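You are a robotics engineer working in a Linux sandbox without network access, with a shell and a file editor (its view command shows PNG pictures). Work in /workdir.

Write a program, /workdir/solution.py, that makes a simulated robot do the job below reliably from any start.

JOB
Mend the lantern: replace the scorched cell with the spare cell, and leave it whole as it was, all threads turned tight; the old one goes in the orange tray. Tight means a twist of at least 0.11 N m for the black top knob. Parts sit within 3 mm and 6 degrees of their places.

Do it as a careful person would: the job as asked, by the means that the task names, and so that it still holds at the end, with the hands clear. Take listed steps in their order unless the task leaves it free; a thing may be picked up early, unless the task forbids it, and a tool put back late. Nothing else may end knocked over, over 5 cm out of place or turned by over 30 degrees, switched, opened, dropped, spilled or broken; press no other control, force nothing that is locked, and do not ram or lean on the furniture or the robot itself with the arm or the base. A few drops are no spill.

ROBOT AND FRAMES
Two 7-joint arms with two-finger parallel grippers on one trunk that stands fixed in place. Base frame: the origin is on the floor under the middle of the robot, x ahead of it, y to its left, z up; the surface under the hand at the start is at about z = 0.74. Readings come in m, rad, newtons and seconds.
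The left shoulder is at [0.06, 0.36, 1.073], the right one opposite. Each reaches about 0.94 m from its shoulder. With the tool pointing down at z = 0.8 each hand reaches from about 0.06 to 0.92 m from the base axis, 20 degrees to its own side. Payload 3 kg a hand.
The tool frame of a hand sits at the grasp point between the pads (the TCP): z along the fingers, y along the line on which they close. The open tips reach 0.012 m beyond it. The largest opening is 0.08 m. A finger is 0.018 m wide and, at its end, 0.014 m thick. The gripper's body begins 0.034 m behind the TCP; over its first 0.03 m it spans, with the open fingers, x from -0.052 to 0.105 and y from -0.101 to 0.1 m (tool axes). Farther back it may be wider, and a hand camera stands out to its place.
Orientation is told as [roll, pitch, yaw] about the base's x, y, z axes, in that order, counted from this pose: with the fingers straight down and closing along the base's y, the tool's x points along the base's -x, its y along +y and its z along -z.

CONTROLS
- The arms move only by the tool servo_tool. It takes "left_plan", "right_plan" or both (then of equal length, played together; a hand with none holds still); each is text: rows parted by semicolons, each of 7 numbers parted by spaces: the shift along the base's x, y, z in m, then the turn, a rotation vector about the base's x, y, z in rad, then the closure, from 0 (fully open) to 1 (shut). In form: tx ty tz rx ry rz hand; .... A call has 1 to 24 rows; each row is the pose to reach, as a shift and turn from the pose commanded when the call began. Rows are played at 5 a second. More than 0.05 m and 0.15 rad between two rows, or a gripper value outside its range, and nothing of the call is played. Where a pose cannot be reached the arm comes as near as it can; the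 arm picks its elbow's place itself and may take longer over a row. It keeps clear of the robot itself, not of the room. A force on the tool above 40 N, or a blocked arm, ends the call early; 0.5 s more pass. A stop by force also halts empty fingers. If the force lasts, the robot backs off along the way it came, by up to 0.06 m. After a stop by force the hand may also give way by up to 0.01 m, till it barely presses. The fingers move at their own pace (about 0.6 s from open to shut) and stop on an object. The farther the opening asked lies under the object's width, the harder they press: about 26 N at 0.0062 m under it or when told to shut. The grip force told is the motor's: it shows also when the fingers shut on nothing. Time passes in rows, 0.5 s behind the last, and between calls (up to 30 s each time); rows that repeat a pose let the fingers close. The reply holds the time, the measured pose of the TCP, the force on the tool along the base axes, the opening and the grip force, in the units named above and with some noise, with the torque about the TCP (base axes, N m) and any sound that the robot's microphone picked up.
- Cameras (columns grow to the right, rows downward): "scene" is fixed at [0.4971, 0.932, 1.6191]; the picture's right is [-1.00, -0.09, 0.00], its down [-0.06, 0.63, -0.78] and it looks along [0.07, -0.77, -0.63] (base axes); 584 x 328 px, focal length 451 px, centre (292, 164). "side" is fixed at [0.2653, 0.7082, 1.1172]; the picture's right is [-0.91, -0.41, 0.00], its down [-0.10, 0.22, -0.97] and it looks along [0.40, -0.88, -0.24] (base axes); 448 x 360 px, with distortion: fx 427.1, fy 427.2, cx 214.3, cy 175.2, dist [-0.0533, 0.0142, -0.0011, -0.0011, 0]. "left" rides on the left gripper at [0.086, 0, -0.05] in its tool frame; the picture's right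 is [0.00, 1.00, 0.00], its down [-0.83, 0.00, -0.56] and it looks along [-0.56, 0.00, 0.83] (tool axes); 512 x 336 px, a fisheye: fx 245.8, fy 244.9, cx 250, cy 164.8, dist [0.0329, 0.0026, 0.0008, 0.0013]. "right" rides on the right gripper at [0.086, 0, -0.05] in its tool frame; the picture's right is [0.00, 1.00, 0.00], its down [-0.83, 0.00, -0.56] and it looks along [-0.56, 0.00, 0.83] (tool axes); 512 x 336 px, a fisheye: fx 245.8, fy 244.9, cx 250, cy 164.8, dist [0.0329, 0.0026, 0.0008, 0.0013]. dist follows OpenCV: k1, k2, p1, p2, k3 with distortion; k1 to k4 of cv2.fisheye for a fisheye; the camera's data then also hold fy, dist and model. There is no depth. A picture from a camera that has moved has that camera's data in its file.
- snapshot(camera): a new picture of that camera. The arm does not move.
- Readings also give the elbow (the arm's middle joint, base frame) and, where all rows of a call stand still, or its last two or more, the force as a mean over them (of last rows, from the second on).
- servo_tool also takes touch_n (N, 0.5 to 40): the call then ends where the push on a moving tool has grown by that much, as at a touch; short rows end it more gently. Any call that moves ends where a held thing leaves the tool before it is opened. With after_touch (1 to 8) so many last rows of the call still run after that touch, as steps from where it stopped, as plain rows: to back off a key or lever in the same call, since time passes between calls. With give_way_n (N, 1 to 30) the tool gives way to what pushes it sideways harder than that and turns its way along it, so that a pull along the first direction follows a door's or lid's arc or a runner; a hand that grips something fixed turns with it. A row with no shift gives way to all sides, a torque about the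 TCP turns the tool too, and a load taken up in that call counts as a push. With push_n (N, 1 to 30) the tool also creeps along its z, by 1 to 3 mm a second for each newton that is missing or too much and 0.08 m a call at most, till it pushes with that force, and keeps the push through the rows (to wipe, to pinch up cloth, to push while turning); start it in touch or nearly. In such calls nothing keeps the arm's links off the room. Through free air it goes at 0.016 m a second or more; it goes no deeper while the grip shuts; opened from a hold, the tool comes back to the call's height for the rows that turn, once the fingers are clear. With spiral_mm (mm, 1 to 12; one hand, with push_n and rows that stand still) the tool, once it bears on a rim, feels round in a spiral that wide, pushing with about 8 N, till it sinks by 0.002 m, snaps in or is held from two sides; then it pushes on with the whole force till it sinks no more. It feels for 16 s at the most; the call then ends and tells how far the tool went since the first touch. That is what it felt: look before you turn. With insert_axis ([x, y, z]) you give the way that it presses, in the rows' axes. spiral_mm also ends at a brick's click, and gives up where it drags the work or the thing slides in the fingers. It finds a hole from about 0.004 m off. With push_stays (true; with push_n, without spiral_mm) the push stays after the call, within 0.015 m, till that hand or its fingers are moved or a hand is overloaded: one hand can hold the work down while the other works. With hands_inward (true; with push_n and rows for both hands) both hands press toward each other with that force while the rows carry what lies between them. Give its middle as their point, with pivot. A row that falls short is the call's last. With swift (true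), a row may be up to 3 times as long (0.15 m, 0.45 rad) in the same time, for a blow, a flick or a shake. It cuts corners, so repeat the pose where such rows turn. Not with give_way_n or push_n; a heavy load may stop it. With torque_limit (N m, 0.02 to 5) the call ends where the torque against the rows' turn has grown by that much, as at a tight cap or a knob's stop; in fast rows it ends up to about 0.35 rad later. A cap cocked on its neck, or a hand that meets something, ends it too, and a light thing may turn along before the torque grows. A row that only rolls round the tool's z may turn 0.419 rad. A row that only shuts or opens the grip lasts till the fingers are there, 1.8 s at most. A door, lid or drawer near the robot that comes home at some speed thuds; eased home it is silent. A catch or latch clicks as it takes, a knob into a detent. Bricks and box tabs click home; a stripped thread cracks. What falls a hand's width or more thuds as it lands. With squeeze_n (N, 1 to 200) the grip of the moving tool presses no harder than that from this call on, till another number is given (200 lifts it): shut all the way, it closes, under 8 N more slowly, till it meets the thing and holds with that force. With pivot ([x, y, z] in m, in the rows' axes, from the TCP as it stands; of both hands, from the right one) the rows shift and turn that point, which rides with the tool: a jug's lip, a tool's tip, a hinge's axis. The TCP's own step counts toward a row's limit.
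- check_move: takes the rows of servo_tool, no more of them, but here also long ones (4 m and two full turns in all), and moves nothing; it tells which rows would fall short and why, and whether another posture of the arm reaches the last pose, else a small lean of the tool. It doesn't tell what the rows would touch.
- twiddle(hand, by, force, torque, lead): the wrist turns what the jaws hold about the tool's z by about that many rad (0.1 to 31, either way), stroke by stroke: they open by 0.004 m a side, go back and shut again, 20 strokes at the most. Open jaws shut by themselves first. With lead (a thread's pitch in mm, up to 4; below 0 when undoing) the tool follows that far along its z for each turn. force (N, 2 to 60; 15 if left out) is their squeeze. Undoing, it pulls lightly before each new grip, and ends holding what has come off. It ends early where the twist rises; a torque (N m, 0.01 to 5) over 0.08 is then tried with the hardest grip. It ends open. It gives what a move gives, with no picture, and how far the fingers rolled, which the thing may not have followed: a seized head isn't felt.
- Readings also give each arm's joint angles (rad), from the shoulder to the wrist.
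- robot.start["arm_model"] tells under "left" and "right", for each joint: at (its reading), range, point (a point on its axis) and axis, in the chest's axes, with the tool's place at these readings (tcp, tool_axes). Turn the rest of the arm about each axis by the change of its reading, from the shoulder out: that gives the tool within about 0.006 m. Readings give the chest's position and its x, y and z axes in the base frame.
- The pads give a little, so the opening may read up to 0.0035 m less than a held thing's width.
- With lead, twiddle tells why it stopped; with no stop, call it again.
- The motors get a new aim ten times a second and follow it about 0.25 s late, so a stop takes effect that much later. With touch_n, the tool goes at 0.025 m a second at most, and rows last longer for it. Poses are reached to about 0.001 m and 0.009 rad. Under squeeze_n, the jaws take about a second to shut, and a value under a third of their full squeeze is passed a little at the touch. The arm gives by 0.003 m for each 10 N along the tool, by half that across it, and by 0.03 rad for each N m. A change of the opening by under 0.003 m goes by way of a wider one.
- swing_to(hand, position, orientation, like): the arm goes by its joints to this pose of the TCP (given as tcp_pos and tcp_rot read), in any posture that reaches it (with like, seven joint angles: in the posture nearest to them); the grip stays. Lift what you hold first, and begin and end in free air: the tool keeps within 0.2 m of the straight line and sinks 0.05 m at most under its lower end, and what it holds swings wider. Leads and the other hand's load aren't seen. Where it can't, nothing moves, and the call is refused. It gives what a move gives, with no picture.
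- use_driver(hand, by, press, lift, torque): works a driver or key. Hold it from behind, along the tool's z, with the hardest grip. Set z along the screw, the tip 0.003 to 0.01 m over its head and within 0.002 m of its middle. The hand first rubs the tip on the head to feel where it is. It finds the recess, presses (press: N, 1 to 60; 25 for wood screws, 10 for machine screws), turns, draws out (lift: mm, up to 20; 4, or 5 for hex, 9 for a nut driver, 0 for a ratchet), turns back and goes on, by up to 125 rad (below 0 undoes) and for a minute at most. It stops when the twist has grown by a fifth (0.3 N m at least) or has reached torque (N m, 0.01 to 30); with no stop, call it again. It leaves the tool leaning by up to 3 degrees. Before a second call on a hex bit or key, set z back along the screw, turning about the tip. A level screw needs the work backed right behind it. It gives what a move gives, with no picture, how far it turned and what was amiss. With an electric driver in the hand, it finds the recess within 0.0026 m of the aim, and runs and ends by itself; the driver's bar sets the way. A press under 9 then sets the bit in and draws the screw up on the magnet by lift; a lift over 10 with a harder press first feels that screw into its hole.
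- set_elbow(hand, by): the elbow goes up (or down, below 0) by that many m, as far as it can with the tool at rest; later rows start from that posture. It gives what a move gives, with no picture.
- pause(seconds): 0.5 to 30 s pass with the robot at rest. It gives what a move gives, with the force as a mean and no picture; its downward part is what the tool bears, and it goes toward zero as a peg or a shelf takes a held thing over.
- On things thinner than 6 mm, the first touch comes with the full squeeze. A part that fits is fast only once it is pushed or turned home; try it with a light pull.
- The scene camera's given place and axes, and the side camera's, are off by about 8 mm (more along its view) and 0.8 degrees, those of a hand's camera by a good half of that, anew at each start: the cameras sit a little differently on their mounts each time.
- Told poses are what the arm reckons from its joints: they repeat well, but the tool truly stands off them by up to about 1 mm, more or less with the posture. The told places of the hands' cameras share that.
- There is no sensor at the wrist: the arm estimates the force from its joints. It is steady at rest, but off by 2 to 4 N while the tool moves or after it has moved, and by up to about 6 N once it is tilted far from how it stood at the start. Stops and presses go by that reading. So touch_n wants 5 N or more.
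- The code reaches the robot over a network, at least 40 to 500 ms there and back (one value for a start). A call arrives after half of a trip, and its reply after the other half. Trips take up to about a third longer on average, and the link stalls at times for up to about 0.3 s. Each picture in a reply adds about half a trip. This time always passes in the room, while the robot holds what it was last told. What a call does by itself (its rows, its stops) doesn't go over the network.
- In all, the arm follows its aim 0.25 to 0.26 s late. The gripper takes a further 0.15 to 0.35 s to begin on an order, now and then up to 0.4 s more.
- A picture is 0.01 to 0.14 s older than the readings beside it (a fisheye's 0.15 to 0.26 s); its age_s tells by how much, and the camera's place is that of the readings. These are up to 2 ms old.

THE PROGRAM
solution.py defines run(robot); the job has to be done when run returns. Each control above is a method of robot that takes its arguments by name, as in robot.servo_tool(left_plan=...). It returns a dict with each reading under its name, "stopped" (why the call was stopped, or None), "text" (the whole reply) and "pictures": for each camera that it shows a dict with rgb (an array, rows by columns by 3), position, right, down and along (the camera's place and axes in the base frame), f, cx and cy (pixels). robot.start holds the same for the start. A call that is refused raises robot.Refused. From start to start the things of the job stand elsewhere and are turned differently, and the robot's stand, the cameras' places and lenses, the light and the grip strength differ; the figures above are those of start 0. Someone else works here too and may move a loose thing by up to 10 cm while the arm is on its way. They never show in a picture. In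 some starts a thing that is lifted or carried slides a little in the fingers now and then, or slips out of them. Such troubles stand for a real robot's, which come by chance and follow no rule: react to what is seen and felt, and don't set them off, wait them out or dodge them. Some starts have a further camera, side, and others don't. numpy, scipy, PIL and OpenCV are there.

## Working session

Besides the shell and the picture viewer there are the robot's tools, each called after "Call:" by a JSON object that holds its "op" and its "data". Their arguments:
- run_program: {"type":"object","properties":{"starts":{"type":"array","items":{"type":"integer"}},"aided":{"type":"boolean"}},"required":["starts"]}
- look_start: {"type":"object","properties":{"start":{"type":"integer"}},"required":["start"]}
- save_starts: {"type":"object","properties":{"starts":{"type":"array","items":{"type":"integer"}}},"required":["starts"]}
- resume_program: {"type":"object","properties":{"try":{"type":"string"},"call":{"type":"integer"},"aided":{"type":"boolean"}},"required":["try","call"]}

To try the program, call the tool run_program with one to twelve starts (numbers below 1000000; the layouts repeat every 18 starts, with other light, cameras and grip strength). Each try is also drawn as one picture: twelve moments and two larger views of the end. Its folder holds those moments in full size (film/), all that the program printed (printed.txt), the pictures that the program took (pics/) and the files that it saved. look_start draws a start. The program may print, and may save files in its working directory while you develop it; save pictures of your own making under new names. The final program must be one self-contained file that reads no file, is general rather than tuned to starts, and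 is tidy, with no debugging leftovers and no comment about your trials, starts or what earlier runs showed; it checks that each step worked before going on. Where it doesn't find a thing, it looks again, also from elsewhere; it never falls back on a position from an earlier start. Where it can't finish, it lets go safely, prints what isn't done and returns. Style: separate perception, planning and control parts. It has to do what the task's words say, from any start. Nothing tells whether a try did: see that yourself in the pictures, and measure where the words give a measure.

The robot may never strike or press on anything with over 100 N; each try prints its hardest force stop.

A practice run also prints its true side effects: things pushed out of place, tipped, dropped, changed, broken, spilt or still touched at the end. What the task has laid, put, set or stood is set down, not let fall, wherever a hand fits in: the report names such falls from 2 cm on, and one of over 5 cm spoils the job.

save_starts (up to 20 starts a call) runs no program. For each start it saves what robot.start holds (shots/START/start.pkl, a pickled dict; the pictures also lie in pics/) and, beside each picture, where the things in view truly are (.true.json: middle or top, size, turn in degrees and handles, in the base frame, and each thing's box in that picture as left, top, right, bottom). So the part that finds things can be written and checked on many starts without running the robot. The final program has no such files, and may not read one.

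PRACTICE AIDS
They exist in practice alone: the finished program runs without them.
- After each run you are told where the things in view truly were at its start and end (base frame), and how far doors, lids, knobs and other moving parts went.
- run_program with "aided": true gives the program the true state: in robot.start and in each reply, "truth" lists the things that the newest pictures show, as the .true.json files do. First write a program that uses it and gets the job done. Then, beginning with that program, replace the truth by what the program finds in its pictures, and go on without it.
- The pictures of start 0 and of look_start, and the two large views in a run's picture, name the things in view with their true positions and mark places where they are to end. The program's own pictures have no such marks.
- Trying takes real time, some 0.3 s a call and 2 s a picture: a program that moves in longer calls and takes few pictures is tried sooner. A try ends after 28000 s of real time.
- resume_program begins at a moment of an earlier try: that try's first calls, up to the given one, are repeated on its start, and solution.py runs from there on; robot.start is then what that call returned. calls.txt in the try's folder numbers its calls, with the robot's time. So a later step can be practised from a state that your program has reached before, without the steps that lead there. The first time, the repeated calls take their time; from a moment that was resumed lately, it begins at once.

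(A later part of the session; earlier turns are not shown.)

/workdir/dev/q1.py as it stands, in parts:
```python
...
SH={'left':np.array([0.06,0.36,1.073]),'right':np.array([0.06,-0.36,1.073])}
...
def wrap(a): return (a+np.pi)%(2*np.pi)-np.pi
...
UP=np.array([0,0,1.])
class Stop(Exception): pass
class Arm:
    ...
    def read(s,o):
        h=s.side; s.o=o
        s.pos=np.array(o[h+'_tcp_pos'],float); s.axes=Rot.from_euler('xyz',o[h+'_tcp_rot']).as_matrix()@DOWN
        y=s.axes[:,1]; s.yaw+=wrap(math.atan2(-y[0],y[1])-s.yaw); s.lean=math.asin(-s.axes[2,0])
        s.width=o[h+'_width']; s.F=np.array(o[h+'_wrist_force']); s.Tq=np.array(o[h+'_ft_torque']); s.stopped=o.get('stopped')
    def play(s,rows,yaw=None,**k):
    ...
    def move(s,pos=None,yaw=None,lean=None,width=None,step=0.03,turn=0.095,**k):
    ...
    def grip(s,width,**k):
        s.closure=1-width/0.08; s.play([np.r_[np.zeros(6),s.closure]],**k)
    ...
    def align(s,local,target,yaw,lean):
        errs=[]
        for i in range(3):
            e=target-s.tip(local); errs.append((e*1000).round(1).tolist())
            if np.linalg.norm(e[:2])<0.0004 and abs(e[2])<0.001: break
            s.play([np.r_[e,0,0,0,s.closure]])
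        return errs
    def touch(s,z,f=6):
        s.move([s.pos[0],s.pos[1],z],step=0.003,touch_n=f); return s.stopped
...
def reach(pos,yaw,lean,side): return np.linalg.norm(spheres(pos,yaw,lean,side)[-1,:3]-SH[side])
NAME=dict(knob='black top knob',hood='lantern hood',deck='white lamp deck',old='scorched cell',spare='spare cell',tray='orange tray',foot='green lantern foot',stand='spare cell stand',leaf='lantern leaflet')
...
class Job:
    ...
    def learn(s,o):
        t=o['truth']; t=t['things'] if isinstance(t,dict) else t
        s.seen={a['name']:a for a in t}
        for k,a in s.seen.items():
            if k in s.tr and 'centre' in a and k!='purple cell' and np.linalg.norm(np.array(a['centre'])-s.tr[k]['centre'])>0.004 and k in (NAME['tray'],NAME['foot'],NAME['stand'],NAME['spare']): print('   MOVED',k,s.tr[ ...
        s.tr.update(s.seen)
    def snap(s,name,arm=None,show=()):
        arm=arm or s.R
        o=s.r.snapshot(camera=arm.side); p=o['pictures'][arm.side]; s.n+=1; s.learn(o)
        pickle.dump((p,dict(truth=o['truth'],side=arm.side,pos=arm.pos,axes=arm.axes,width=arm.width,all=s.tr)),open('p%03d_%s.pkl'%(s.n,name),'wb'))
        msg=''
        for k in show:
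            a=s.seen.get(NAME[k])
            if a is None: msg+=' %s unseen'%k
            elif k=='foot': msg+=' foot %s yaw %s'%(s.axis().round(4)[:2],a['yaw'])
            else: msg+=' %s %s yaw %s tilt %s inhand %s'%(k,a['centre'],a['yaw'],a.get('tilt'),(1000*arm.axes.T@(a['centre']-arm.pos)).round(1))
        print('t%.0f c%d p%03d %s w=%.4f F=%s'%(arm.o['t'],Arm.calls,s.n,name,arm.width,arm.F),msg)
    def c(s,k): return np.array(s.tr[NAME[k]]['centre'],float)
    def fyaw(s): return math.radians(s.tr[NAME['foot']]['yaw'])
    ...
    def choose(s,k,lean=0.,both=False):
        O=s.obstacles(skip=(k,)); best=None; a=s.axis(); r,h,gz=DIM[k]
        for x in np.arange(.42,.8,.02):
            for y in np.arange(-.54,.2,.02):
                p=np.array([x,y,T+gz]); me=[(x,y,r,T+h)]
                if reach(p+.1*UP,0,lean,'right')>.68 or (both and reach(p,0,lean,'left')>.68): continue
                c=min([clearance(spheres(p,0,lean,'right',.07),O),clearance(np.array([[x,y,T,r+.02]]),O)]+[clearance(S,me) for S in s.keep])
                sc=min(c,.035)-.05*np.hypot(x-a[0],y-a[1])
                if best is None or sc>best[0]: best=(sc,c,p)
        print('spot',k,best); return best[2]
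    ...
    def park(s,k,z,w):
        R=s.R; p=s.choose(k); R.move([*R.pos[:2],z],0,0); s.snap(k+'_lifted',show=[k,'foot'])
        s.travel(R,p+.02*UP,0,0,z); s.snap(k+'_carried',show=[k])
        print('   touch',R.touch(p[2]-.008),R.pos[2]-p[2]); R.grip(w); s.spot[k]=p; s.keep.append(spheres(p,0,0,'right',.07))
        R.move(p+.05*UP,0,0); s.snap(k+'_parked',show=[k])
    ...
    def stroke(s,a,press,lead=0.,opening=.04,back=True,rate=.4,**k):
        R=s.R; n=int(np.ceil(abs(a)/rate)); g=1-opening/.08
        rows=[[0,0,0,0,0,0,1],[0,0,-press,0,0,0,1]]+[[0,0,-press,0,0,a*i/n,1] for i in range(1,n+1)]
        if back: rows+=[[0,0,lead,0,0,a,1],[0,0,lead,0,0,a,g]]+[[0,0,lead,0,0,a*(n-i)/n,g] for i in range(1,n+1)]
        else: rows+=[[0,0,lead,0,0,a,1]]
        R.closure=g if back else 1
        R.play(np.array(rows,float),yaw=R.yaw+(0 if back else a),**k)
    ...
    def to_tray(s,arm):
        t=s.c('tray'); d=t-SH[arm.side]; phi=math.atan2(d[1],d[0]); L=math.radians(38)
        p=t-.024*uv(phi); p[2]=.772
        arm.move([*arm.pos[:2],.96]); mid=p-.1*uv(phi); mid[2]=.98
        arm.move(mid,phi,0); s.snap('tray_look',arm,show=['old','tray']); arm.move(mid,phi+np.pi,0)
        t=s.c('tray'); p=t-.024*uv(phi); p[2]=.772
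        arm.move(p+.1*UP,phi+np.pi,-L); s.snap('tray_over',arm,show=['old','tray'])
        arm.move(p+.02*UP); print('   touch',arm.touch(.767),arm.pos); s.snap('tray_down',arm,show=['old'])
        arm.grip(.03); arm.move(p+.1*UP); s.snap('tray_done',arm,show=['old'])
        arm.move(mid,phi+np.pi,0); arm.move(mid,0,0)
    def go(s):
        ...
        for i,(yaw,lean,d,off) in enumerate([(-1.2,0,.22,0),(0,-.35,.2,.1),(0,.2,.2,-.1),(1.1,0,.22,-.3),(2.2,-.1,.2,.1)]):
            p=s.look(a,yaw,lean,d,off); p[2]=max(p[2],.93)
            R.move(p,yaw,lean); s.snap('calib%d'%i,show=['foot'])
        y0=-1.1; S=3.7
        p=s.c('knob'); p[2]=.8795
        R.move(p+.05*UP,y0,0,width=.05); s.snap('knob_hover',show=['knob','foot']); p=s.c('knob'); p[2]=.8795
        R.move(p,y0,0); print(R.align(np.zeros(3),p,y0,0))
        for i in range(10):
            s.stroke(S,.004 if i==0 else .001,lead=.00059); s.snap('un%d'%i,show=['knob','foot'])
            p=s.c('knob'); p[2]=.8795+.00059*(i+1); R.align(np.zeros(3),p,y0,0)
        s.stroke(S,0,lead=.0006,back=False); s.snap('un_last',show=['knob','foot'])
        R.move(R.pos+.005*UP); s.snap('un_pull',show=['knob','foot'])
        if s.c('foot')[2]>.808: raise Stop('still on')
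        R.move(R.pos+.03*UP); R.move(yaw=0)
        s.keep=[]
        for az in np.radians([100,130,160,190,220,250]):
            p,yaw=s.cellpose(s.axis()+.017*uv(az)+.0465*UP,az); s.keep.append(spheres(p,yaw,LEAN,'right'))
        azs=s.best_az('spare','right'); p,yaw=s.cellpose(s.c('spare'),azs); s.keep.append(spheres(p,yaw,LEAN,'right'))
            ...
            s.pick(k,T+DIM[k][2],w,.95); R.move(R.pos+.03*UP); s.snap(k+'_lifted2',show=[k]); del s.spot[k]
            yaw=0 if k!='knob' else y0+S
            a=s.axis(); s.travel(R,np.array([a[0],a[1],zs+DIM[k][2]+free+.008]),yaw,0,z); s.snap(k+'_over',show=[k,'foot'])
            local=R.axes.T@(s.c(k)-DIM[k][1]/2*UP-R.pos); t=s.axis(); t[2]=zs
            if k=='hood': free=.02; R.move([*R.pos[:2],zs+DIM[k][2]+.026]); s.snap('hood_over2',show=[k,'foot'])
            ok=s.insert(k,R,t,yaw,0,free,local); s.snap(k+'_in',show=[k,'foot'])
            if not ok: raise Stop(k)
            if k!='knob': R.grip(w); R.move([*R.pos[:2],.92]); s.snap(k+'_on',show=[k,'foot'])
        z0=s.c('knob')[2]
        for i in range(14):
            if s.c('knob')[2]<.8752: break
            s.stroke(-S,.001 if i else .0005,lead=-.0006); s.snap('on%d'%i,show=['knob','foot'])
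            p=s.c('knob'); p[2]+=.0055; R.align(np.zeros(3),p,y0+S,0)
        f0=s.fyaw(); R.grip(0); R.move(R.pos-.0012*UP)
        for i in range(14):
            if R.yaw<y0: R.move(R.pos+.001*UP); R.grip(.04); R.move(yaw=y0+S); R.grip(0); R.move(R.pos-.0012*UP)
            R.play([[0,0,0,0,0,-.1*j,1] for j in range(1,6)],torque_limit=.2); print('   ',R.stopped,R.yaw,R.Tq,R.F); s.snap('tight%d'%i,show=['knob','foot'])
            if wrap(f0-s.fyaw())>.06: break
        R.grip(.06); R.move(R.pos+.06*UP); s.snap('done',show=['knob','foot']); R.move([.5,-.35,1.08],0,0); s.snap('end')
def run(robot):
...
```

View /workdir/v/a.png

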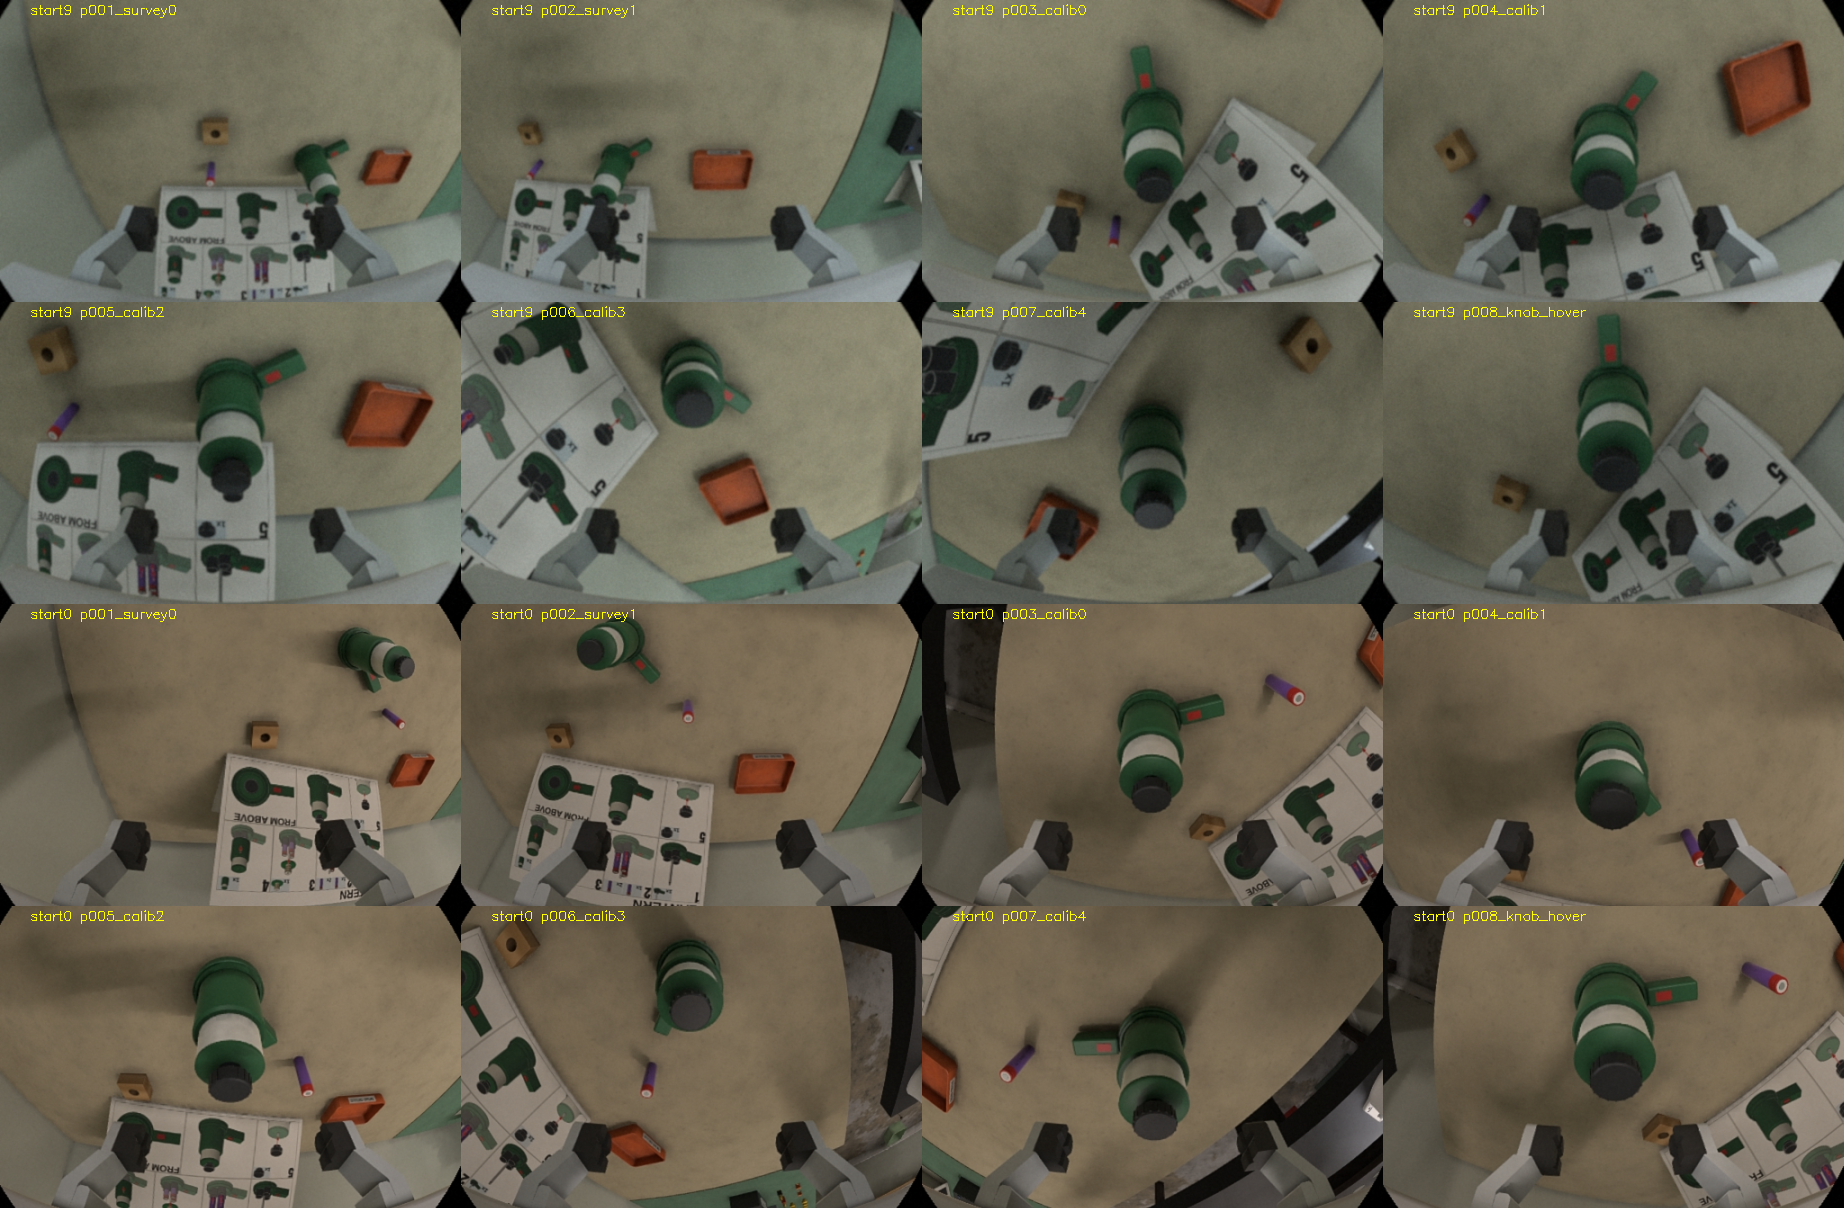

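```bash
cd /workdir/dev && python - <<'E'
s=open('q1.py').read()
s=s.replace("phi+np.pi","phi+half").replace("t=s.c('tray'); d=t-SH[arm.side];","half=np.pi if arm is s.R else -np.pi; t=s.c('tray'); d=t-SH[arm.side];")
s=s.replace("np.arange(.42,.8,.02)","np.arange(.48,.8,.02)").replace("reach(p+.1*UP,0,lean,'right')>.68","reach(p+.1*UP,0,lean,'right')>.62")
s=s.replace("""        print('t%.0f c%d""","""        if arm.closure==1 and arm.width<0.004 and not name.startswith('lost'):
            print('DROPPED at',name,arm.pos,msg)
            arm.move([*arm.pos[:2],.98]); p=arm.pos.copy(); y=arm.yaw
            for i,d in enumerate((0,-.08)):
                arm.move(p+[d,0,0],y,0,width=.08); s.snap('lost%d'%i,arm,show=['knob','hood','deck','old','spare','foot'])
            raise Stop('dropped')
        print('t%.0f c%d""")
a=s.index("        z0=s.c('knob')[2]"); b=s.index("        R.grip(.06); R.move(R.pos+.06*UP)")
s=s[:a]+'''        def centre(yaw,z):
            p=s.c('knob'); p[2]=z; R.align(np.zeros(3),p,yaw,0)
        z=.8795+.006
        for i in range(9):
            s.stroke(-S,.001 if i else .0005,lead=-.0006); z-=.00059
            if i%2==0: s.snap('on%d'%i,show=['knob','foot'])
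            centre(y0+S,z)
        for i in range(4):
            R.grip(0); n=22
            R.play([[0,0,-.0035,0,0,0,1]]*2)
            R.play([[0,0,0,0,0,-.15*j,1] for j in range(1,n+1)],torque_limit=.22); hit=R.stopped
            print('   A',bool(hit),R.yaw,R.Tq,R.F); s.snap('A%d'%i,show=['knob','foot'])
            R.grip(.04); R.move([*R.pos[:2],.8795]); R.move(yaw=y0+S); centre(y0+S,.8795)
            if hit: break
        s.snap('B',show=['knob','foot'])
        R.grip(0); R.play([[0,0,-.0015,0,0,0,1]]*2)
        for i in range(10):
            f0=s.fyaw(); R.play([[0,0,0,0,0,-.06*j,1] for j in (1,2,2,2)]); print('   B',R.yaw,R.Tq,R.F); s.snap('tight%d'%i,show=['knob','foot'])
            if wrap(f0-s.fyaw())>.065: break
'''+s[b:]
s=s.replace("""lead=.00059); s.snap('un%d'%i,show=['knob','foot'])""","""lead=.00059)
            if i%3==0: s.snap('un%d'%i,show=['knob','foot'])""")
s=s.replace("if k in s.tr and 'centre' in a and k!='purple cell' and np.linalg.norm(np.array(a['centre'])-s.tr[k]['centre'])>0.004 and k in (NAME['tray'],NAME['foot'],NAME['stand'],NAME['spare'])","if k in s.tr and 'centre' in a and k!='purple cell' and np.linalg.norm(np.array(a['centre'])-s.tr[k]['centre'])>0.006 and (k in (NAME['tray'],NAME['foot'],NAME['stand']) or max(s.R.closure,s.L.closure)<1)")
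s=s.replace("print('   touch',R.touch(p[2]-.008),R.pos[2]-p[2])","print('   touch',bool(R.touch(p[2]-.008)),R.pos[2]-p[2])")
open('q2.py','w').write(s)
E
cp q2.py ../solution.py; python -c "import ast;ast.parse(open('q2.py').read())"
```

```text
(no output)
```

Call:
{"op": "run_program", "data": {"starts": [1,2,3,4,6,7,8,10,11,12,13,14], "aided": true}}

```text
start 1: the program ran to its end; ended at 546 s after 329 calls; force stops 0; side effects: none; picture: runs/015_start1/film.png
truly, at the start (base frame, m): green lantern foot middle [0.796, -0.133, 0.806], turned -75.0 degrees; spare cell middle [0.577, -0.268, 0.772], turned 146.0 degrees; lantern hood middle [0.803, -0.159, 0.809], turned -75.0 degrees; black top knob middle [0.803, -0.159, 0.874], turned -75.0 degrees; scrap top [0.822, 0.036, 0.744], turned -12.0 degrees; orange tray middle [0.822, 0.036, 0.754], turned -12.0 degrees
truly, at the end (base frame, m): green lantern foot middle [0.798, -0.136, 0.806], turned -77.0 degrees; spare cell middle [0.788, -0.165, 0.786], turned 158.0 degrees; lantern hood middle [0.804, -0.161, 0.809], turned -77.0 degrees; black top knob middle [0.804, -0.162, 0.874], turned 156.0 degrees; scorched cell middle [0.823, 0.036, 0.753], turned 118.0 degrees; scrap top [0.822, 0.036, 0.744], turned -12.0 degrees; spare cell stand middle [0.78, -0.276, 0.752], turned -90.0 degrees; orange tray middle [0.822, 0.036, 0.754], turned -12.0 degrees; lantern leaflet middle [1.043, -0.092, 0.873], turned -85.0 degrees
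77.0
   REACH [ 0.8037 -0.1615  0.8795]
   B 4.054171307275253 [-0.06  0.01 -0.03] [ 0.2 -0.3  2.8]
t521 c222 p080 tight2 w=0.0274 F=[ 0.2 -0.3  2.8]  knob [0.804, -0.162, 0.874] yaw 156.0 tilt 0 inhand [-0.3  0.5  5.5] foot [ 0.8038 -0.1613] yaw -77.0
   REACH [ 0.8037 -0.1615  0.8795]
   B 4.054171307275253 [-0.08  0.01 -0.03] [-0.2 -0.5  3.1]
t522 c223 p081 tight3 w=0.0274 F=[-0.2 -0.5  3.1]  knob [0.804, -0.162, 0.874] yaw 156.0 tilt 0 inhand [-0.3  0.5  5.5] foot [ 0.8038 -0.1613] yaw -77.0
   REACH [ 0.8038 -0.1615  0.8795]
   B 4.054171307275253 [-0.09  0.   -0.03] [-0.2 -0.4  3.2]
t524 c224 p082 tight4 w=0.0274 F=[-0.2 -0.4  3.2]  knob [0.804, -0.162, 0.874] yaw 156.0 tilt 0 inhand [-0.3  0.5  5.5] foot [ 0.8038 -0.1613] yaw -77.0
   REACH [ 0.8038 -0.1615  0.8795]
   B 4.054171307275253 [-0.07  0.02 -0.02] [ 0.  -0.5  3. ]
t525 c225 p083 tight5 w=0.0274 F=[ 0.  -0.5  3. ]  knob [0.804, -0.162, 0.874] yaw 156.0 tilt 0 inhand [-0.3  0.5  5.5] foot [ 0.8038 -0.1613] yaw -77.0
   REACH [ 0.8038 -0.1615  0.8795]
   B 4.054171307275253 [-0.07  0.01 -0.01] [-0.1 -0.4  3.1]
t527 c226 p084 tight6 w=0.0274 F=[-0.1 -0.4  3.1]  knob [0.804, -0.162, 0.874] yaw 156.0 tilt 0 inhand [-0.3  0.5  5.5] foot [ 0.8038 -0.1613] yaw -77.0
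   REACH [ 0.8038 -0.1615  0.8795]
   B 4.054171307275253 [-0.07  0.01  0.  ] [ 0.  -0.4  3.1]
t528 c227 p085 tight7 w=0.0274 F=[ 0.  -0.4  3.1]  knob [0.804, -0.162, 0.874] yaw 156.0 tilt 0 inhand [-0.3  0.5  5.5] foot [ 0.8038 -0.1613] yaw -77.0
   REACH [ 0.8038 -0.1615  0.8795]
   B 4.054171307275253 [-0.06  0.01  0.01] [ 0.2 -0.6  2.9]
t530 c228 p086 tight8 w=0.0274 F=[ 0.2 -0.6  2.9]  knob [0.804, -0.162, 0.874] yaw 156.0 tilt 0 inhand [-0.3  0.5  5.5] foot [ 0.8038 -0.1613] yaw -77.0
   REACH [ 0.8038 -0.1615  0.8795]
   B 4.054171307275253 [-0.06  0.01 -0.02] [ 0.3 -0.5  3. ]
t531 c229 p087 tight9 w=0.0274 F=[ 0.3 -0.5  3. ]  knob [0.804, -0.162, 0.874] yaw 156.0 tilt 0 inhand [-0.3  0.5  5.5] foot [ 0.8038 -0.1613] yaw -77.0
   REACH [ 0.8031 -0.1582  0.9181]
t535 c231 p088 done w=0.0603 F=[1.3 0.4 0.3]  knob [0.804, -0.162, 0.874] yaw 156.0 tilt 0 inhand [-2.8  2.9 44.1] foot [ 0.8038 -0.1613] yaw -77.0
   REACH [ 0.7997 -0.1581  0.9187]
   REACH [ 0.7984 -0.1568  0.9187]
   REACH [ 0.7964 -0.1563  0.9189]
   REACH [ 0.7943 -0.1558  0.92  ]
   REACH [ 0.7924 -0.1542  0.92  ]
   REACH [ 0.7902 -0.1525  0.9207]
   REACH [ 0.7886 -0.1506  0.9203]
   REACH [ 0.7864 -0.1494  0.9208]
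t545 c239 p089 end w=0.0603 F=[ 1.3 -1.8  1.5]

start 2: the program ran to its end; ended at 508 s after 365 calls; force stops 1, the hardest at 40 N; side effects: none; picture: runs/015_start2/film.png
truly, at the start (base frame, m): green lantern foot middle [0.72, -0.119, 0.806], turned -125.0 degrees; spare cell middle [0.794, -0.264, 0.772], turned -63.0 degrees; lantern hood middle [0.706, -0.14, 0.809], turned -125.0 degrees; black top knob middle [0.706, -0.14, 0.874], turned -125.0 degrees; scrap top [0.83, 0.174, 0.744], turned -90.0 degrees; orange tray middle [0.83, 0.174, 0.754], turned -90.0 degrees; spare cell stand middle [0.798, -0.304, 0.752], turned -108.0 degrees
truly, at the end (base frame, m): green lantern foot middle [0.727, -0.133, 0.806], turned -153.0 degrees; purple cell middle [0.721, -0.146, 0.786], turned -153.0 degrees; spare cell middle [0.697, -0.13, 0.786], turned -166.0 degrees; lantern hood middle [0.705, -0.146, 0.809], turned -153.0 degrees; black top knob middle [0.704, -0.145, 0.874], turned 118.0 degrees; scorched cell middle [0.833, 0.18, 0.753], turned 77.0 degrees; scrap top [0.83, 0.174, 0.744], turned -90.0 degrees; spare cell stand middle [0.798, -0.304, 0.752], turned -108.0 degrees; lantern leaflet middle [0.98, -0.15, 0.873], turned -92.0 degrees; orange tray middle [0.83, 0.174, 0.754], turned -90.0 degrees
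[ 0.7038 -0.1448] yaw -153.0
   REACH [ 0.7038 -0.1452  0.8791]
   B 3.9041833071772527 [-0.27  0.    0.02] [-1.6  2.1  3.9]
t488 c252 p086 tight2 w=0.0277 F=[-1.6  2.1  3.9]  knob [0.704, -0.145, 0.874] yaw 118.0 tilt 0 inhand [0.3 0.  5.1] foot [ 0.7038 -0.1448] yaw -153.0
   REACH [ 0.7038 -0.1452  0.8791]
   B 3.9041833071772527 [-0.25  0.04  0.01] [-1.3  2.   3.9]
t489 c253 p087 tight3 w=0.0277 F=[-1.3  2.   3.9]  knob [0.704, -0.145, 0.874] yaw 118.0 tilt 0 inhand [0.3 0.  5.1] foot [ 0.7038 -0.1448] yaw -153.0
   REACH [ 0.7039 -0.1452  0.8791]
   B 3.9041833071772527 [-0.24  0.05  0.02] [-1.4  2.   4.2]
t490 c254 p088 tight4 w=0.0277 F=[-1.4  2.   4.2]  knob [0.704, -0.145, 0.874] yaw 118.0 tilt 0 inhand [ 0.2 -0.1  5.1] foot [ 0.7038 -0.1448] yaw -153.0
   REACH [ 0.7039 -0.1452  0.8791]
   B 3.9041833071772527 [-0.22  0.04  0.02] [-1.4  1.6  4.3]
t491 c255 p089 tight5 w=0.0277 F=[-1.4  1.6  4.3]  knob [0.704, -0.145, 0.874] yaw 118.0 tilt 0 inhand [ 0.2 -0.1  5.1] foot [ 0.7038 -0.1448] yaw -153.0
   REACH [ 0.7039 -0.1452  0.8791]
   B 3.9041833071772527 [-0.21  0.01  0.02] [-1.5  1.5  4.3]
t492 c256 p090 tight6 w=0.0277 F=[-1.5  1.5  4.3]  knob [0.704, -0.145, 0.874] yaw 118.0 tilt 0 inhand [ 0.2 -0.1  5.1] foot [ 0.7038 -0.1448] yaw -153.0
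   REACH [ 0.7039 -0.1452  0.8791]
   B 3.9041833071772527 [-0.22  0.01  0.04] [-1.7  1.8  4.4]
t493 c257 p091 tight7 w=0.0277 F=[-1.7  1.8  4.4]  knob [0.704, -0.145, 0.874] yaw 118.0 tilt 0 inhand [ 0.2 -0.1  5.1] foot [ 0.7038 -0.1448] yaw -153.0
   REACH [ 0.7039 -0.1452  0.8791]
   B 3.9041833071772527 [-0.24  0.02  0.03] [-1.7  1.9  4.3]
t494 c258 p092 tight8 w=0.0277 F=[-1.7  1.9  4.3]  knob [0.704, -0.145, 0.874] yaw 118.0 tilt 0 inhand [ 0.2 -0.1  5.1] foot [ 0.7038 -0.1448] yaw -153.0
   REACH [ 0.7039 -0.1452  0.8791]
   B 3.9041833071772527 [-0.23  0.01  0.04] [-1.6  1.7  4.4]
t495 c259 p093 tight9 w=0.0277 F=[-1.6  1.7  4.4]  knob [0.704, -0.145, 0.874] yaw 118.0 tilt 0 inhand [ 0.2 -0.1  5.1] foot [ 0.7038 -0.1448] yaw -153.0
t499 c261 p094 done w=0.0598 F=[ 0.5  0.8 -0.5]  knob [0.704, -0.145, 0.874] yaw 118.0 tilt 0 inhand [ 0.4 -1.3 63.9] foot [ 0.7038 -0.1448] yaw -153.0
   REACH [ 0.7033 -0.1449  0.9378]
   REACH [ 0.7024 -0.146   0.9379]
   REACH [ 0.7022 -0.1458  0.9377]
   REACH [ 0.7015 -0.1453  0.9377]
   REACH [ 0.7015 -0.1452  0.9378]
   REACH [ 0.7    -0.1467  0.9381]
   REACH [ 0.6991 -0.147   0.9379]
   REACH [ 0.6991 -0.1461  0.9381]
t508 c269 p095 end w=0.0598 F=[0.3 2.5 0.7]

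start 3: the program ran to its end; ended at 545 s after 354 calls; force stops 0; side effects: none; picture: runs/015_start3/film.png
truly, at the start (base frame, m): green lantern foot middle [0.726, -0.144, 0.806], turned -146.0 degrees; spare cell middle [0.833, -0.19, 0.772], turned -65.0 degrees; lantern hood middle [0.704, -0.159, 0.809], turned -146.0 degrees; black top knob middle [0.704, -0.159, 0.874], turned -146.0 degrees; scrap top [0.88, 0.024, 0.744], turned -90.0 degrees; spare cell stand middle [0.78, -0.426, 0.752], turned -90.0 degrees
truly, at the end (base frame, m): green lantern foot middle [0.722, -0.14, 0.806], turned -135.0 degrees; purple cell middle [0.7, -0.175, 0.786], turned -135.0 degrees; purple cell middle [0.72, -0.154, 0.786], turned -135.0 degrees; spare cell middle [0.691, -0.147, 0.786], turned 170.0 degrees; lantern hood middle [0.703, -0.158, 0.809], turned -135.0 degrees; black top knob middle [0.704, -0.159, 0.874], turned 87.0 degrees; scorched cell middle [0.883, 0.023, 0.753], turned 68.0 degrees; scrap top [0.88, 0.024, 0.744], turned -90.0 degrees; orange tray middle [0.88, 0.024, 0.754], turned -90.0 degrees; spare cell stand middle [0.78, -0.426, 0.752], turned -90.0 degrees; lantern leaflet middle [1.036, -0.269, 0.873], turned -90.0 degrees
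hand [0.1 0.5 5.2] foot [ 0.7036 -0.1584] yaw -135.0
   REACH [ 0.7036 -0.1587  0.8792]
   B 3.8692003072820857 [-0.01 -0.16  0.04] [-1.9 -0.1  1.7]
t523 c241 p086 tight2 w=0.0275 F=[-1.9 -0.1  1.7]  knob [0.704, -0.159, 0.874] yaw 87.0 tilt 0 inhand [0.1 0.5 5.2] foot [ 0.7036 -0.1584] yaw -135.0
   REACH [ 0.7036 -0.1587  0.8792]
   B 3.8692003072820857 [-0.04 -0.14  0.04] [-1.6  0.2  2. ]
t524 c242 p087 tight3 w=0.0275 F=[-1.6  0.2  2. ]  knob [0.704, -0.159, 0.874] yaw 87.0 tilt 0 inhand [0.1 0.5 5.2] foot [ 0.7036 -0.1584] yaw -135.0
   REACH [ 0.7036 -0.1587  0.8792]
   B 3.8692003072820857 [-0.04 -0.16  0.05] [-1.8 -0.1  1.9]
t526 c243 p088 tight4 w=0.0275 F=[-1.8 -0.1  1.9]  knob [0.704, -0.159, 0.874] yaw 87.0 tilt 0 inhand [0.1 0.5 5.2] foot [ 0.7036 -0.1584] yaw -135.0
   REACH [ 0.7036 -0.1587  0.8792]
   B 3.8692003072820857 [-0.07 -0.16  0.06] [-1.6  0.4  1.7]
t527 c244 p089 tight5 w=0.0275 F=[-1.6  0.4  1.7]  knob [0.704, -0.159, 0.874] yaw 87.0 tilt 0 inhand [0.1 0.5 5.2] foot [ 0.7036 -0.1584] yaw -135.0
   REACH [ 0.7036 -0.1587  0.8792]
   B 3.8692003072820857 [-0.06 -0.15  0.05] [-1.6  0.2  1.9]
t528 c245 p090 tight6 w=0.0275 F=[-1.6  0.2  1.9]  knob [0.704, -0.159, 0.874] yaw 87.0 tilt 0 inhand [0.1 0.5 5.2] foot [ 0.7036 -0.1584] yaw -135.0
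   REACH [ 0.7036 -0.1587  0.8792]
   B 3.8692003072820857 [-0.07 -0.14  0.04] [-1.6  0.5  2. ]
t529 c246 p091 tight7 w=0.0275 F=[-1.6  0.5  2. ]  knob [0.704, -0.159, 0.874] yaw 87.0 tilt 0 inhand [0.1 0.5 5.2] foot [ 0.7036 -0.1584] yaw -135.0
   REACH [ 0.7036 -0.1587  0.8792]
   B 3.8692003072820857 [-0.04 -0.14  0.02] [-1.4  0.2  2.3]
t530 c247 p092 tight8 w=0.0275 F=[-1.4  0.2  2.3]  knob [0.704, -0.159, 0.874] yaw 87.0 tilt 0 inhand [0.1 0.5 5.2] foot [ 0.7036 -0.1584] yaw -135.0
   REACH [ 0.7036 -0.1587  0.8792]
   B 3.8692003072820857 [-0.04 -0.13  0.02] [-1.2  0.4  1.7]
t531 c248 p093 tight9 w=0.0275 F=[-1.2  0.4  1.7]  knob [0.704, -0.159, 0.874] yaw 87.0 tilt 0 inhand [0.1 0.5 5.2] foot [ 0.7036 -0.1584] yaw -135.0
t535 c250 p094 done w=0.0605 F=[ 0.2  2.1 -0.8]  knob [0.704, -0.159, 0.874] yaw 87.0 tilt 0 inhand [ 0.1 -1.5 64.2] foot [ 0.7036 -0.1584] yaw -135.0
   REACH [ 0.703  -0.1597  0.938 ]
   REACH [ 0.7029 -0.1596  0.938 ]
   REACH [ 0.7029 -0.1596  0.938 ]
   REACH [ 0.7016 -0.1586  0.9379]
   REACH [ 0.7    -0.1586  0.9382]
   REACH [ 0.6977 -0.159   0.938 ]
   REACH [ 0.6978 -0.1591  0.9382]
   REACH [ 0.6968 -0.1589  0.938 ]
t545 c258 p095 end w=0.0605 F=[ 0.5 -0.2 -0.5]

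start 4: the program ran to its end; ended at 258 s after 158 calls; force stops 0; side effects: none; picture: runs/015_start4/film.png
truly, at the start (base frame, m): green lantern foot middle [0.693, -0.132, 0.806], turned -113.0 degrees; spare cell middle [0.805, -0.141, 0.772], turned 96.0 degrees; lantern hood middle [0.683, -0.156, 0.809], turned -113.0 degrees; black top knob middle [0.683, -0.156, 0.874], turned -113.0 degrees; scrap top [0.83, 0.174, 0.744], turned -90.0 degrees; orange tray middle [0.83, 0.174, 0.754], turned -90.0 degrees; spare cell stand middle [0.73, -0.276, 0.752], turned -90.0 degrees
truly, at the end (base frame, m): green lantern foot middle [0.686, -0.132, 0.806], turned -105.0 degrees; purple cell middle [0.684, -0.174, 0.786], turned -105.0 degrees; purple cell middle [0.691, -0.146, 0.786], turned -105.0 degrees; spare cell middle [0.805, -0.141, 0.772], turned 96.0 degrees; white lamp deck middle [0.501, -0.24, 0.757], turned -112.0 degrees; lantern hood middle [0.6, -0.36, 0.795], turned -105.0 degrees; black top knob middle [0.54, -0.061, 0.75], turned -90.0 degrees; scorched cell middle [0.682, 0.105, 0.749], turned -74.0 degrees; scrap top [0.83, 0.174, 0.744], turned -90.0 degrees; orange tray middle [0.83, 0.174, 0.754], turned -90.0 degrees
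-0.1571] yaw -105.0
spot old (np.float64(0.029034719282923185), np.float64(0.03694174347311067), array([ 0.56 , -0.16 ,  0.798]))
t221 c97 p035 old_carried w=0.0175 F=[-0.9  0.9  1.8]  old [0.564, -0.161, 0.793] yaw -90.0 tilt 0 inhand [11.  -0.7 22.8]
   touch stopped in row 10 (right hand): the force on the tool changed by as much as was asked; the commanded pose now lies on the row's line, as far along as the tool got
   MOVED scorched cell [0.564, -0.161, 0.793] [0.565, -0.16, 0.772] -90.0
t226 c100 p036 old_parked w=0.0406 F=[-1.5  0.1  1.1]  old [0.565, -0.16, 0.772] yaw -90.0 tilt 0 inhand [39.1 -0.1 64.6]
az old (np.float64(0.03), np.float64(0.04085629304015971), np.float64(3.141592653589793))
t240 c104 p037 old_hover w=0.0499 F=[-0.6 -1.4  1.5]  old [0.565, -0.16, 0.772] yaw -90.0 tilt 0 inhand [15.4 -0.6 81. ] foot [ 0.6793 -0.1571] yaw -105.0
t243 c107 p038 old_around w=0.0499 F=[-1.5 -0.2 -0.1]  old [0.565, -0.16, 0.772] yaw -90.0 tilt 0 inhand [11.4  0.2 23.4]
t245 c108 p039 old_gripped w=0.0175 F=[-1.5 -0.6  0. ]  old [0.565, -0.16, 0.772] yaw -90.0 tilt 0 inhand [11.4  0.1 23.4]
t247 c109 p040 old_lifted w=0.0175 F=[-1.1 -2.6 -1.2]  old [0.565, -0.16, 0.813] yaw -90.0 tilt 0 inhand [10.6 -0.1 23. ]
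   SOUND ['heard: thud']
   STOPPED stopped in row 14 (left hand): the held thing left the tool; the commanded pose is now the measured one [0.7046 0.192  0.9798]
DROPPED at tray_look [0.7046 0.192  0.9798]  old [0.682, 0.105, 0.749] yaw -74.0 tilt 90 inhand [  6.5 -89.9 230.7] tray [0.83, 0.174, 0.754] yaw -90.0 tilt 0 inhand [-121.4   11.8  228.4]
t256 c113 p042 lost0 w=0.0797 F=[ 0.2 -0.2  0.3]  knob [0.54, -0.061, 0.75] yaw -90.0 tilt 0 inhand [ 100.5 -283.8  230.7] hood [0.6, -0.36, 0.795] yaw -105.0 tilt 0 inhand [ -27.3 -560.5  184.7] deck [0.501, -0.24, 0.757] yaw -112.0 tilt 0 inhand [  96.8 -466.9  223.4] old [0.682, 0.105, 0.749] yaw -74.0 tilt 90 inhand [  1.  -89.3 231.7] spare [0.805, -0.141, 0.772] yaw 96.0 tilt 0 inhand [-175.8 -299.8  207.6] foot [ 0.6793 -0.1571] yaw -105.0
t257 c114 p043 lost1 w=0.0797 F=[ 1.1 -0.7  1.9]  knob [0.54, -0.061, 0.75] yaw -90.0 tilt 0 inhand [  23.3 -265.1  229.7] hood [0.6, -0.36, 0.795] yaw -105.0 tilt 0 inhand [-105.1 -541.9  186. ] deck [0.501, -0.24, 0.757] yaw -112.0 tilt 0 inhand [  19.3 -448.3  223.3] old [0.682, 0.105, 0.749] yaw -74.0 tilt 90 inhand [-76.  -70.5 230.5] spare [0.805, -0.141, 0.772] yaw 96.0 tilt 0 inhand [-253.2 -281.   208.9] foot [ 0.6793 -0.1571] yaw -105.0
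STOP dropped

start 6: the program ran to its end; ended at 270 s after 159 calls; force stops 0; side effects: none; picture: runs/015_start6/film.png
truly, at the start (base frame, m): green lantern foot middle [0.699, -0.035, 0.806], turned -169.0 degrees; spare cell middle [0.659, -0.384, 0.772], turned 90.0 degrees; lantern hood middle [0.673, -0.04, 0.809], turned -169.0 degrees; black top knob middle [0.673, -0.04, 0.874], turned -169.0 degrees; scrap top [0.83, 0.124, 0.744], turned -90.0 degrees; spare cell stand middle [0.73, -0.326, 0.752], turned -90.0 degrees
truly, at the end (base frame, m): green lantern foot middle [0.698, -0.036, 0.806], turned -168.0 degrees; purple cell middle [0.66, -0.052, 0.786], turned -168.0 degrees; purple cell middle [0.689, -0.046, 0.786], turned -168.0 degrees; spare cell middle [0.659, -0.384, 0.772], turned 90.0 degrees; white lamp deck middle [0.48, -0.1, 0.757], turned -167.0 degrees; lantern hood middle [0.5, 0.08, 0.795], turned -169.0 degrees; black top knob middle [0.579, -0.18, 0.75], turned -139.0 degrees; scorched cell middle [0.59, 0.129, 0.749], turned 105.0 degrees; scrap top [0.83, 0.124, 0.744], turned -90.0 degrees; orange tray middle [0.83, 0.124, 0.754], turned -90.0 degrees; spare cell stand middle [0.73, -0.326, 0.752], turned -90.0 degrees
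504, -0.22, 0.793] yaw -90.0 tilt 0 inhand [11.1 -0.5 22.6]
   touch stopped in row 9 (right hand): the force on the tool changed by as much as was asked; the commanded pose now lies on the row's line, as far along as the tool got
   MOVED scorched cell [0.504, -0.22, 0.793] [0.504, -0.219, 0.772] -90.0
t225 c96 p036 old_parked w=0.0396 F=[-0.2  1.6  0. ]  old [0.504, -0.219, 0.772] yaw -90.0 tilt 0 inhand [40.   1.  63.9]
az old (np.float64(0.03), np.float64(0.04585420113851201), np.float64(3.141592653589793))
t238 c100 p037 old_hover w=0.0502 F=[1.  1.2 0.9]  old [0.504, -0.219, 0.772] yaw -90.0 tilt 0 inhand [15.6  0.3 81.6] foot [ 0.6726 -0.0414] yaw -168.0
t242 c104 p038 old_around w=0.0502 F=[-0.6  0.9  1. ]  old [0.504, -0.219, 0.772] yaw -90.0 tilt 0 inhand [11.5  0.1 23.4]
t244 c105 p039 old_gripped w=0.0175 F=[-0.6  0.9  1.2]  old [0.504, -0.219, 0.773] yaw -90.0 tilt 1 inhand [10.9  0.1 22.6]
t246 c106 p040 old_lifted w=0.0175 F=[ 0.1  0.7 -0.4]  old [0.504, -0.219, 0.813] yaw -90.0 tilt 1 inhand [11.6  0.5 22.8]
t252 c108 p041 tray_look w=0.0175 F=[0.2 0.4 0.7]  old [0.7, 0.164, 0.957] yaw -107.0 tilt 36 inhand [11.9  0.7 23. ] tray [0.83, 0.124, 0.754] yaw -90.0 tilt 0 inhand [-1.245e+02  1.000e-01  2.258e+02]
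   SOUND ['heard: thud, thud']
   STOPPED stopped in row 16 (left hand): the held thing left the tool; the commanded pose is now the measured one [0.7115 0.1612 0.9805]
DROPPED at tray_over [0.8068 0.1307 0.8716]  old [0.59, 0.129, 0.749] yaw 105.0 tilt 90 inhand [-238.8   64.   -30.5] tray [0.83, 0.124, 0.754] yaw -90.0 tilt 0 inhand [-53.2  -0.5 107.6]
t267 c113 p043 lost0 w=0.0795 F=[0.7 0.5 1.3]  knob [0.579, -0.18, 0.75] yaw -139.0 tilt 0 inhand [-127.9  364.1  228.9] hood [0.5, 0.08, 0.795] yaw -169.0 tilt 0 inhand [-279.4  138.4  184.1] deck [0.48, -0.1, 0.757] yaw -167.0 tilt 0 inhand [-246.   316.5  221.8] old [0.59, 0.129, 0.749] yaw 105.0 tilt 90 inhand [-207.7   65.4  230.4] spare [0.659, -0.384, 0.772] yaw 90.0 tilt 0 inhand [  8.2 535.8 206.8] foot [ 0.6726 -0.0414] yaw -168.0
t269 c114 p044 lost1 w=0.0795 F=[0.  0.5 1.5]  knob [0.579, -0.18, 0.75] yaw -139.0 tilt 0 inhand [-51.6 341.6 229.6] hood [0.5, 0.08, 0.795] yaw -169.0 tilt 0 inhand [-202.6  115.7  184.8] deck [0.48, -0.1, 0.757] yaw -167.0 tilt 0 inhand [-169.6  293.8  222.5] old [0.59, 0.129, 0.749] yaw 105.0 tilt 90 inhand [-130.8   42.7  231.1] spare [0.659, -0.384, 0.772] yaw 90.0 tilt 0 inhand [ 84.2 513.5 207.5] foot [ 0.6726 -0.0414] yaw -168.0
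STOP dropped

start 7: the program ran to its end; ended at 566 s after 335 calls; force stops 0; side effects: none; picture: runs/015_start7/film.png
truly, at the start (base frame, m): green lantern foot middle [0.761, -0.098, 0.806], turned -104.0 degrees; spare cell middle [0.757, -0.262, 0.772], turned 178.0 degrees; lantern hood middle [0.755, -0.123, 0.809], turned -104.0 degrees; black top knob middle [0.755, -0.123, 0.874], turned -104.0 degrees; scrap top [0.83, 0.074, 0.744], turned -90.0 degrees; orange tray middle [0.83, 0.074, 0.754], turned -90.0 degrees; spare cell stand middle [0.73, -0.376, 0.752], turned -90.0 degrees
truly, at the end (base frame, m): green lantern foot middle [0.764, -0.102, 0.806], turned -104.0 degrees; spare cell middle [0.742, -0.122, 0.786], turned 144.0 degrees; lantern hood middle [0.759, -0.127, 0.809], turned -104.0 degrees; black top knob middle [0.758, -0.127, 0.874], turned 130.0 degrees; scorched cell middle [0.835, 0.076, 0.753], turned 119.0 degrees; scrap top [0.83, 0.074, 0.744], turned -90.0 degrees; orange tray middle [0.83, 0.074, 0.754], turned -90.0 degrees; lantern leaflet middle [1.006, -0.237, 0.873], turned -88.0 degrees; spare cell stand middle [0.73, -0.376, 0.752], turned -90.0 degrees; copper link middle [0.505, 0.65, 0.745], turned -90.0 degrees; black terminal lug middle [0.58, 0.654, 0.76], turned -90.0 degrees
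  REACH [ 0.7584 -0.1257  0.8796]
   B 4.016169307328921 [ 0.19 -0.09  0.1 ] [ 0.1 -0.2  2.7]
t540 c228 p080 tight2 w=0.0277 F=[ 0.1 -0.2  2.7]  knob [0.758, -0.127, 0.874] yaw 130.0 tilt 0 inhand [-1.3  0.5  5.6] foot [ 0.7577 -0.1262] yaw -104.0
   REACH [ 0.7583 -0.1257  0.8796]
   B 4.016169307328921 [ 0.18 -0.09  0.1 ] [ 0.2 -0.4  2.6]
t542 c229 p081 tight3 w=0.0277 F=[ 0.2 -0.4  2.6]  knob [0.758, -0.127, 0.874] yaw 130.0 tilt 0 inhand [-1.2  0.6  5.6] foot [ 0.7577 -0.1262] yaw -104.0
   REACH [ 0.7583 -0.1257  0.8796]
   B 4.016169307328921 [ 0.2  -0.05  0.06] [ 0.1 -0.4  2.6]
t543 c230 p082 tight4 w=0.0277 F=[ 0.1 -0.4  2.6]  knob [0.758, -0.127, 0.874] yaw 130.0 tilt 0 inhand [-1.2  0.6  5.6] foot [ 0.7577 -0.1262] yaw -104.0
   REACH [ 0.7583 -0.1257  0.8796]
   B 4.016169307328921 [ 0.22 -0.01  0.04] [ 0.1 -0.3  2.6]
t545 c231 p083 tight5 w=0.0277 F=[ 0.1 -0.3  2.6]  knob [0.758, -0.127, 0.874] yaw 130.0 tilt 0 inhand [-1.2  0.6  5.6] foot [ 0.7577 -0.1262] yaw -104.0
   REACH [ 0.7583 -0.1257  0.8796]
   B 4.016169307328921 [ 0.23 -0.01  0.02] [ 0.1 -0.3  2.5]
t546 c232 p084 tight6 w=0.0277 F=[ 0.1 -0.3  2.5]  knob [0.758, -0.127, 0.874] yaw 130.0 tilt 0 inhand [-1.2  0.6  5.6] foot [ 0.7577 -0.1262] yaw -104.0
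   REACH [ 0.7583 -0.1257  0.8796]
   B 4.016169307328921 [ 0.23 -0.01 -0.01] [ 0.  -0.3  2.5]
t548 c233 p085 tight7 w=0.0277 F=[ 0.  -0.3  2.5]  knob [0.758, -0.127, 0.874] yaw 130.0 tilt 0 inhand [-1.2  0.6  5.6] foot [ 0.7577 -0.1272] yaw -104.0
   REACH [ 0.7583 -0.1257  0.8796]
   B 4.016169307328921 [0.26 0.03 0.02] [-0.1 -0.3  2.6]
t550 c234 p086 tight8 w=0.0277 F=[-0.1 -0.3  2.6]  knob [0.758, -0.127, 0.874] yaw 130.0 tilt 0 inhand [-1.2  0.6  5.6] foot [ 0.7577 -0.1272] yaw -104.0
   REACH [ 0.7583 -0.1257  0.8796]
   B 4.016169307328921 [0.29 0.03 0.04] [-0.1 -0.3  2.5]
t551 c235 p087 tight9 w=0.0277 F=[-0.1 -0.3  2.5]  knob [0.758, -0.127, 0.874] yaw 130.0 tilt 0 inhand [-1.2  0.6  5.6] foot [ 0.7577 -0.1272] yaw -104.0
   REACH [ 0.7572 -0.1238  0.9279]
t554 c237 p088 done w=0.0596 F=[-0.4 -0.6  0.6]  knob [0.758, -0.127, 0.874] yaw 130.0 tilt 0 inhand [-2.2  2.9 53.9] foot [ 0.7577 -0.1272] yaw -104.0
   REACH [ 0.7565 -0.1249  0.9276]
   REACH [ 0.7556 -0.1237  0.9275]
   REACH [ 0.7546 -0.1232  0.9275]
   REACH [ 0.7539 -0.1224  0.9274]
   REACH [ 0.7529 -0.1222  0.9273]
   REACH [ 0.752  -0.1211  0.9276]
   REACH [ 0.7513 -0.1203  0.9274]
   REACH [ 0.7504 -0.1204  0.9277]
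t565 c245 p089 end w=0.0596 F=[-1.4  0.2  0.8]

start 8: the program ran to its end; ended at 540 s after 351 calls; force stops 0; side effects: none; picture: runs/015_start8/film.png
truly, at the start (base frame, m): green lantern foot middle [0.764, -0.18, 0.806], turned -76.0 degrees; spare cell middle [0.758, -0.308, 0.772], turned -165.0 degrees; lantern hood middle [0.77, -0.205, 0.809], turned -76.0 degrees; black top knob middle [0.77, -0.205, 0.874], turned -76.0 degrees; scrap top [0.83, 0.024, 0.744], turned -90.0 degrees
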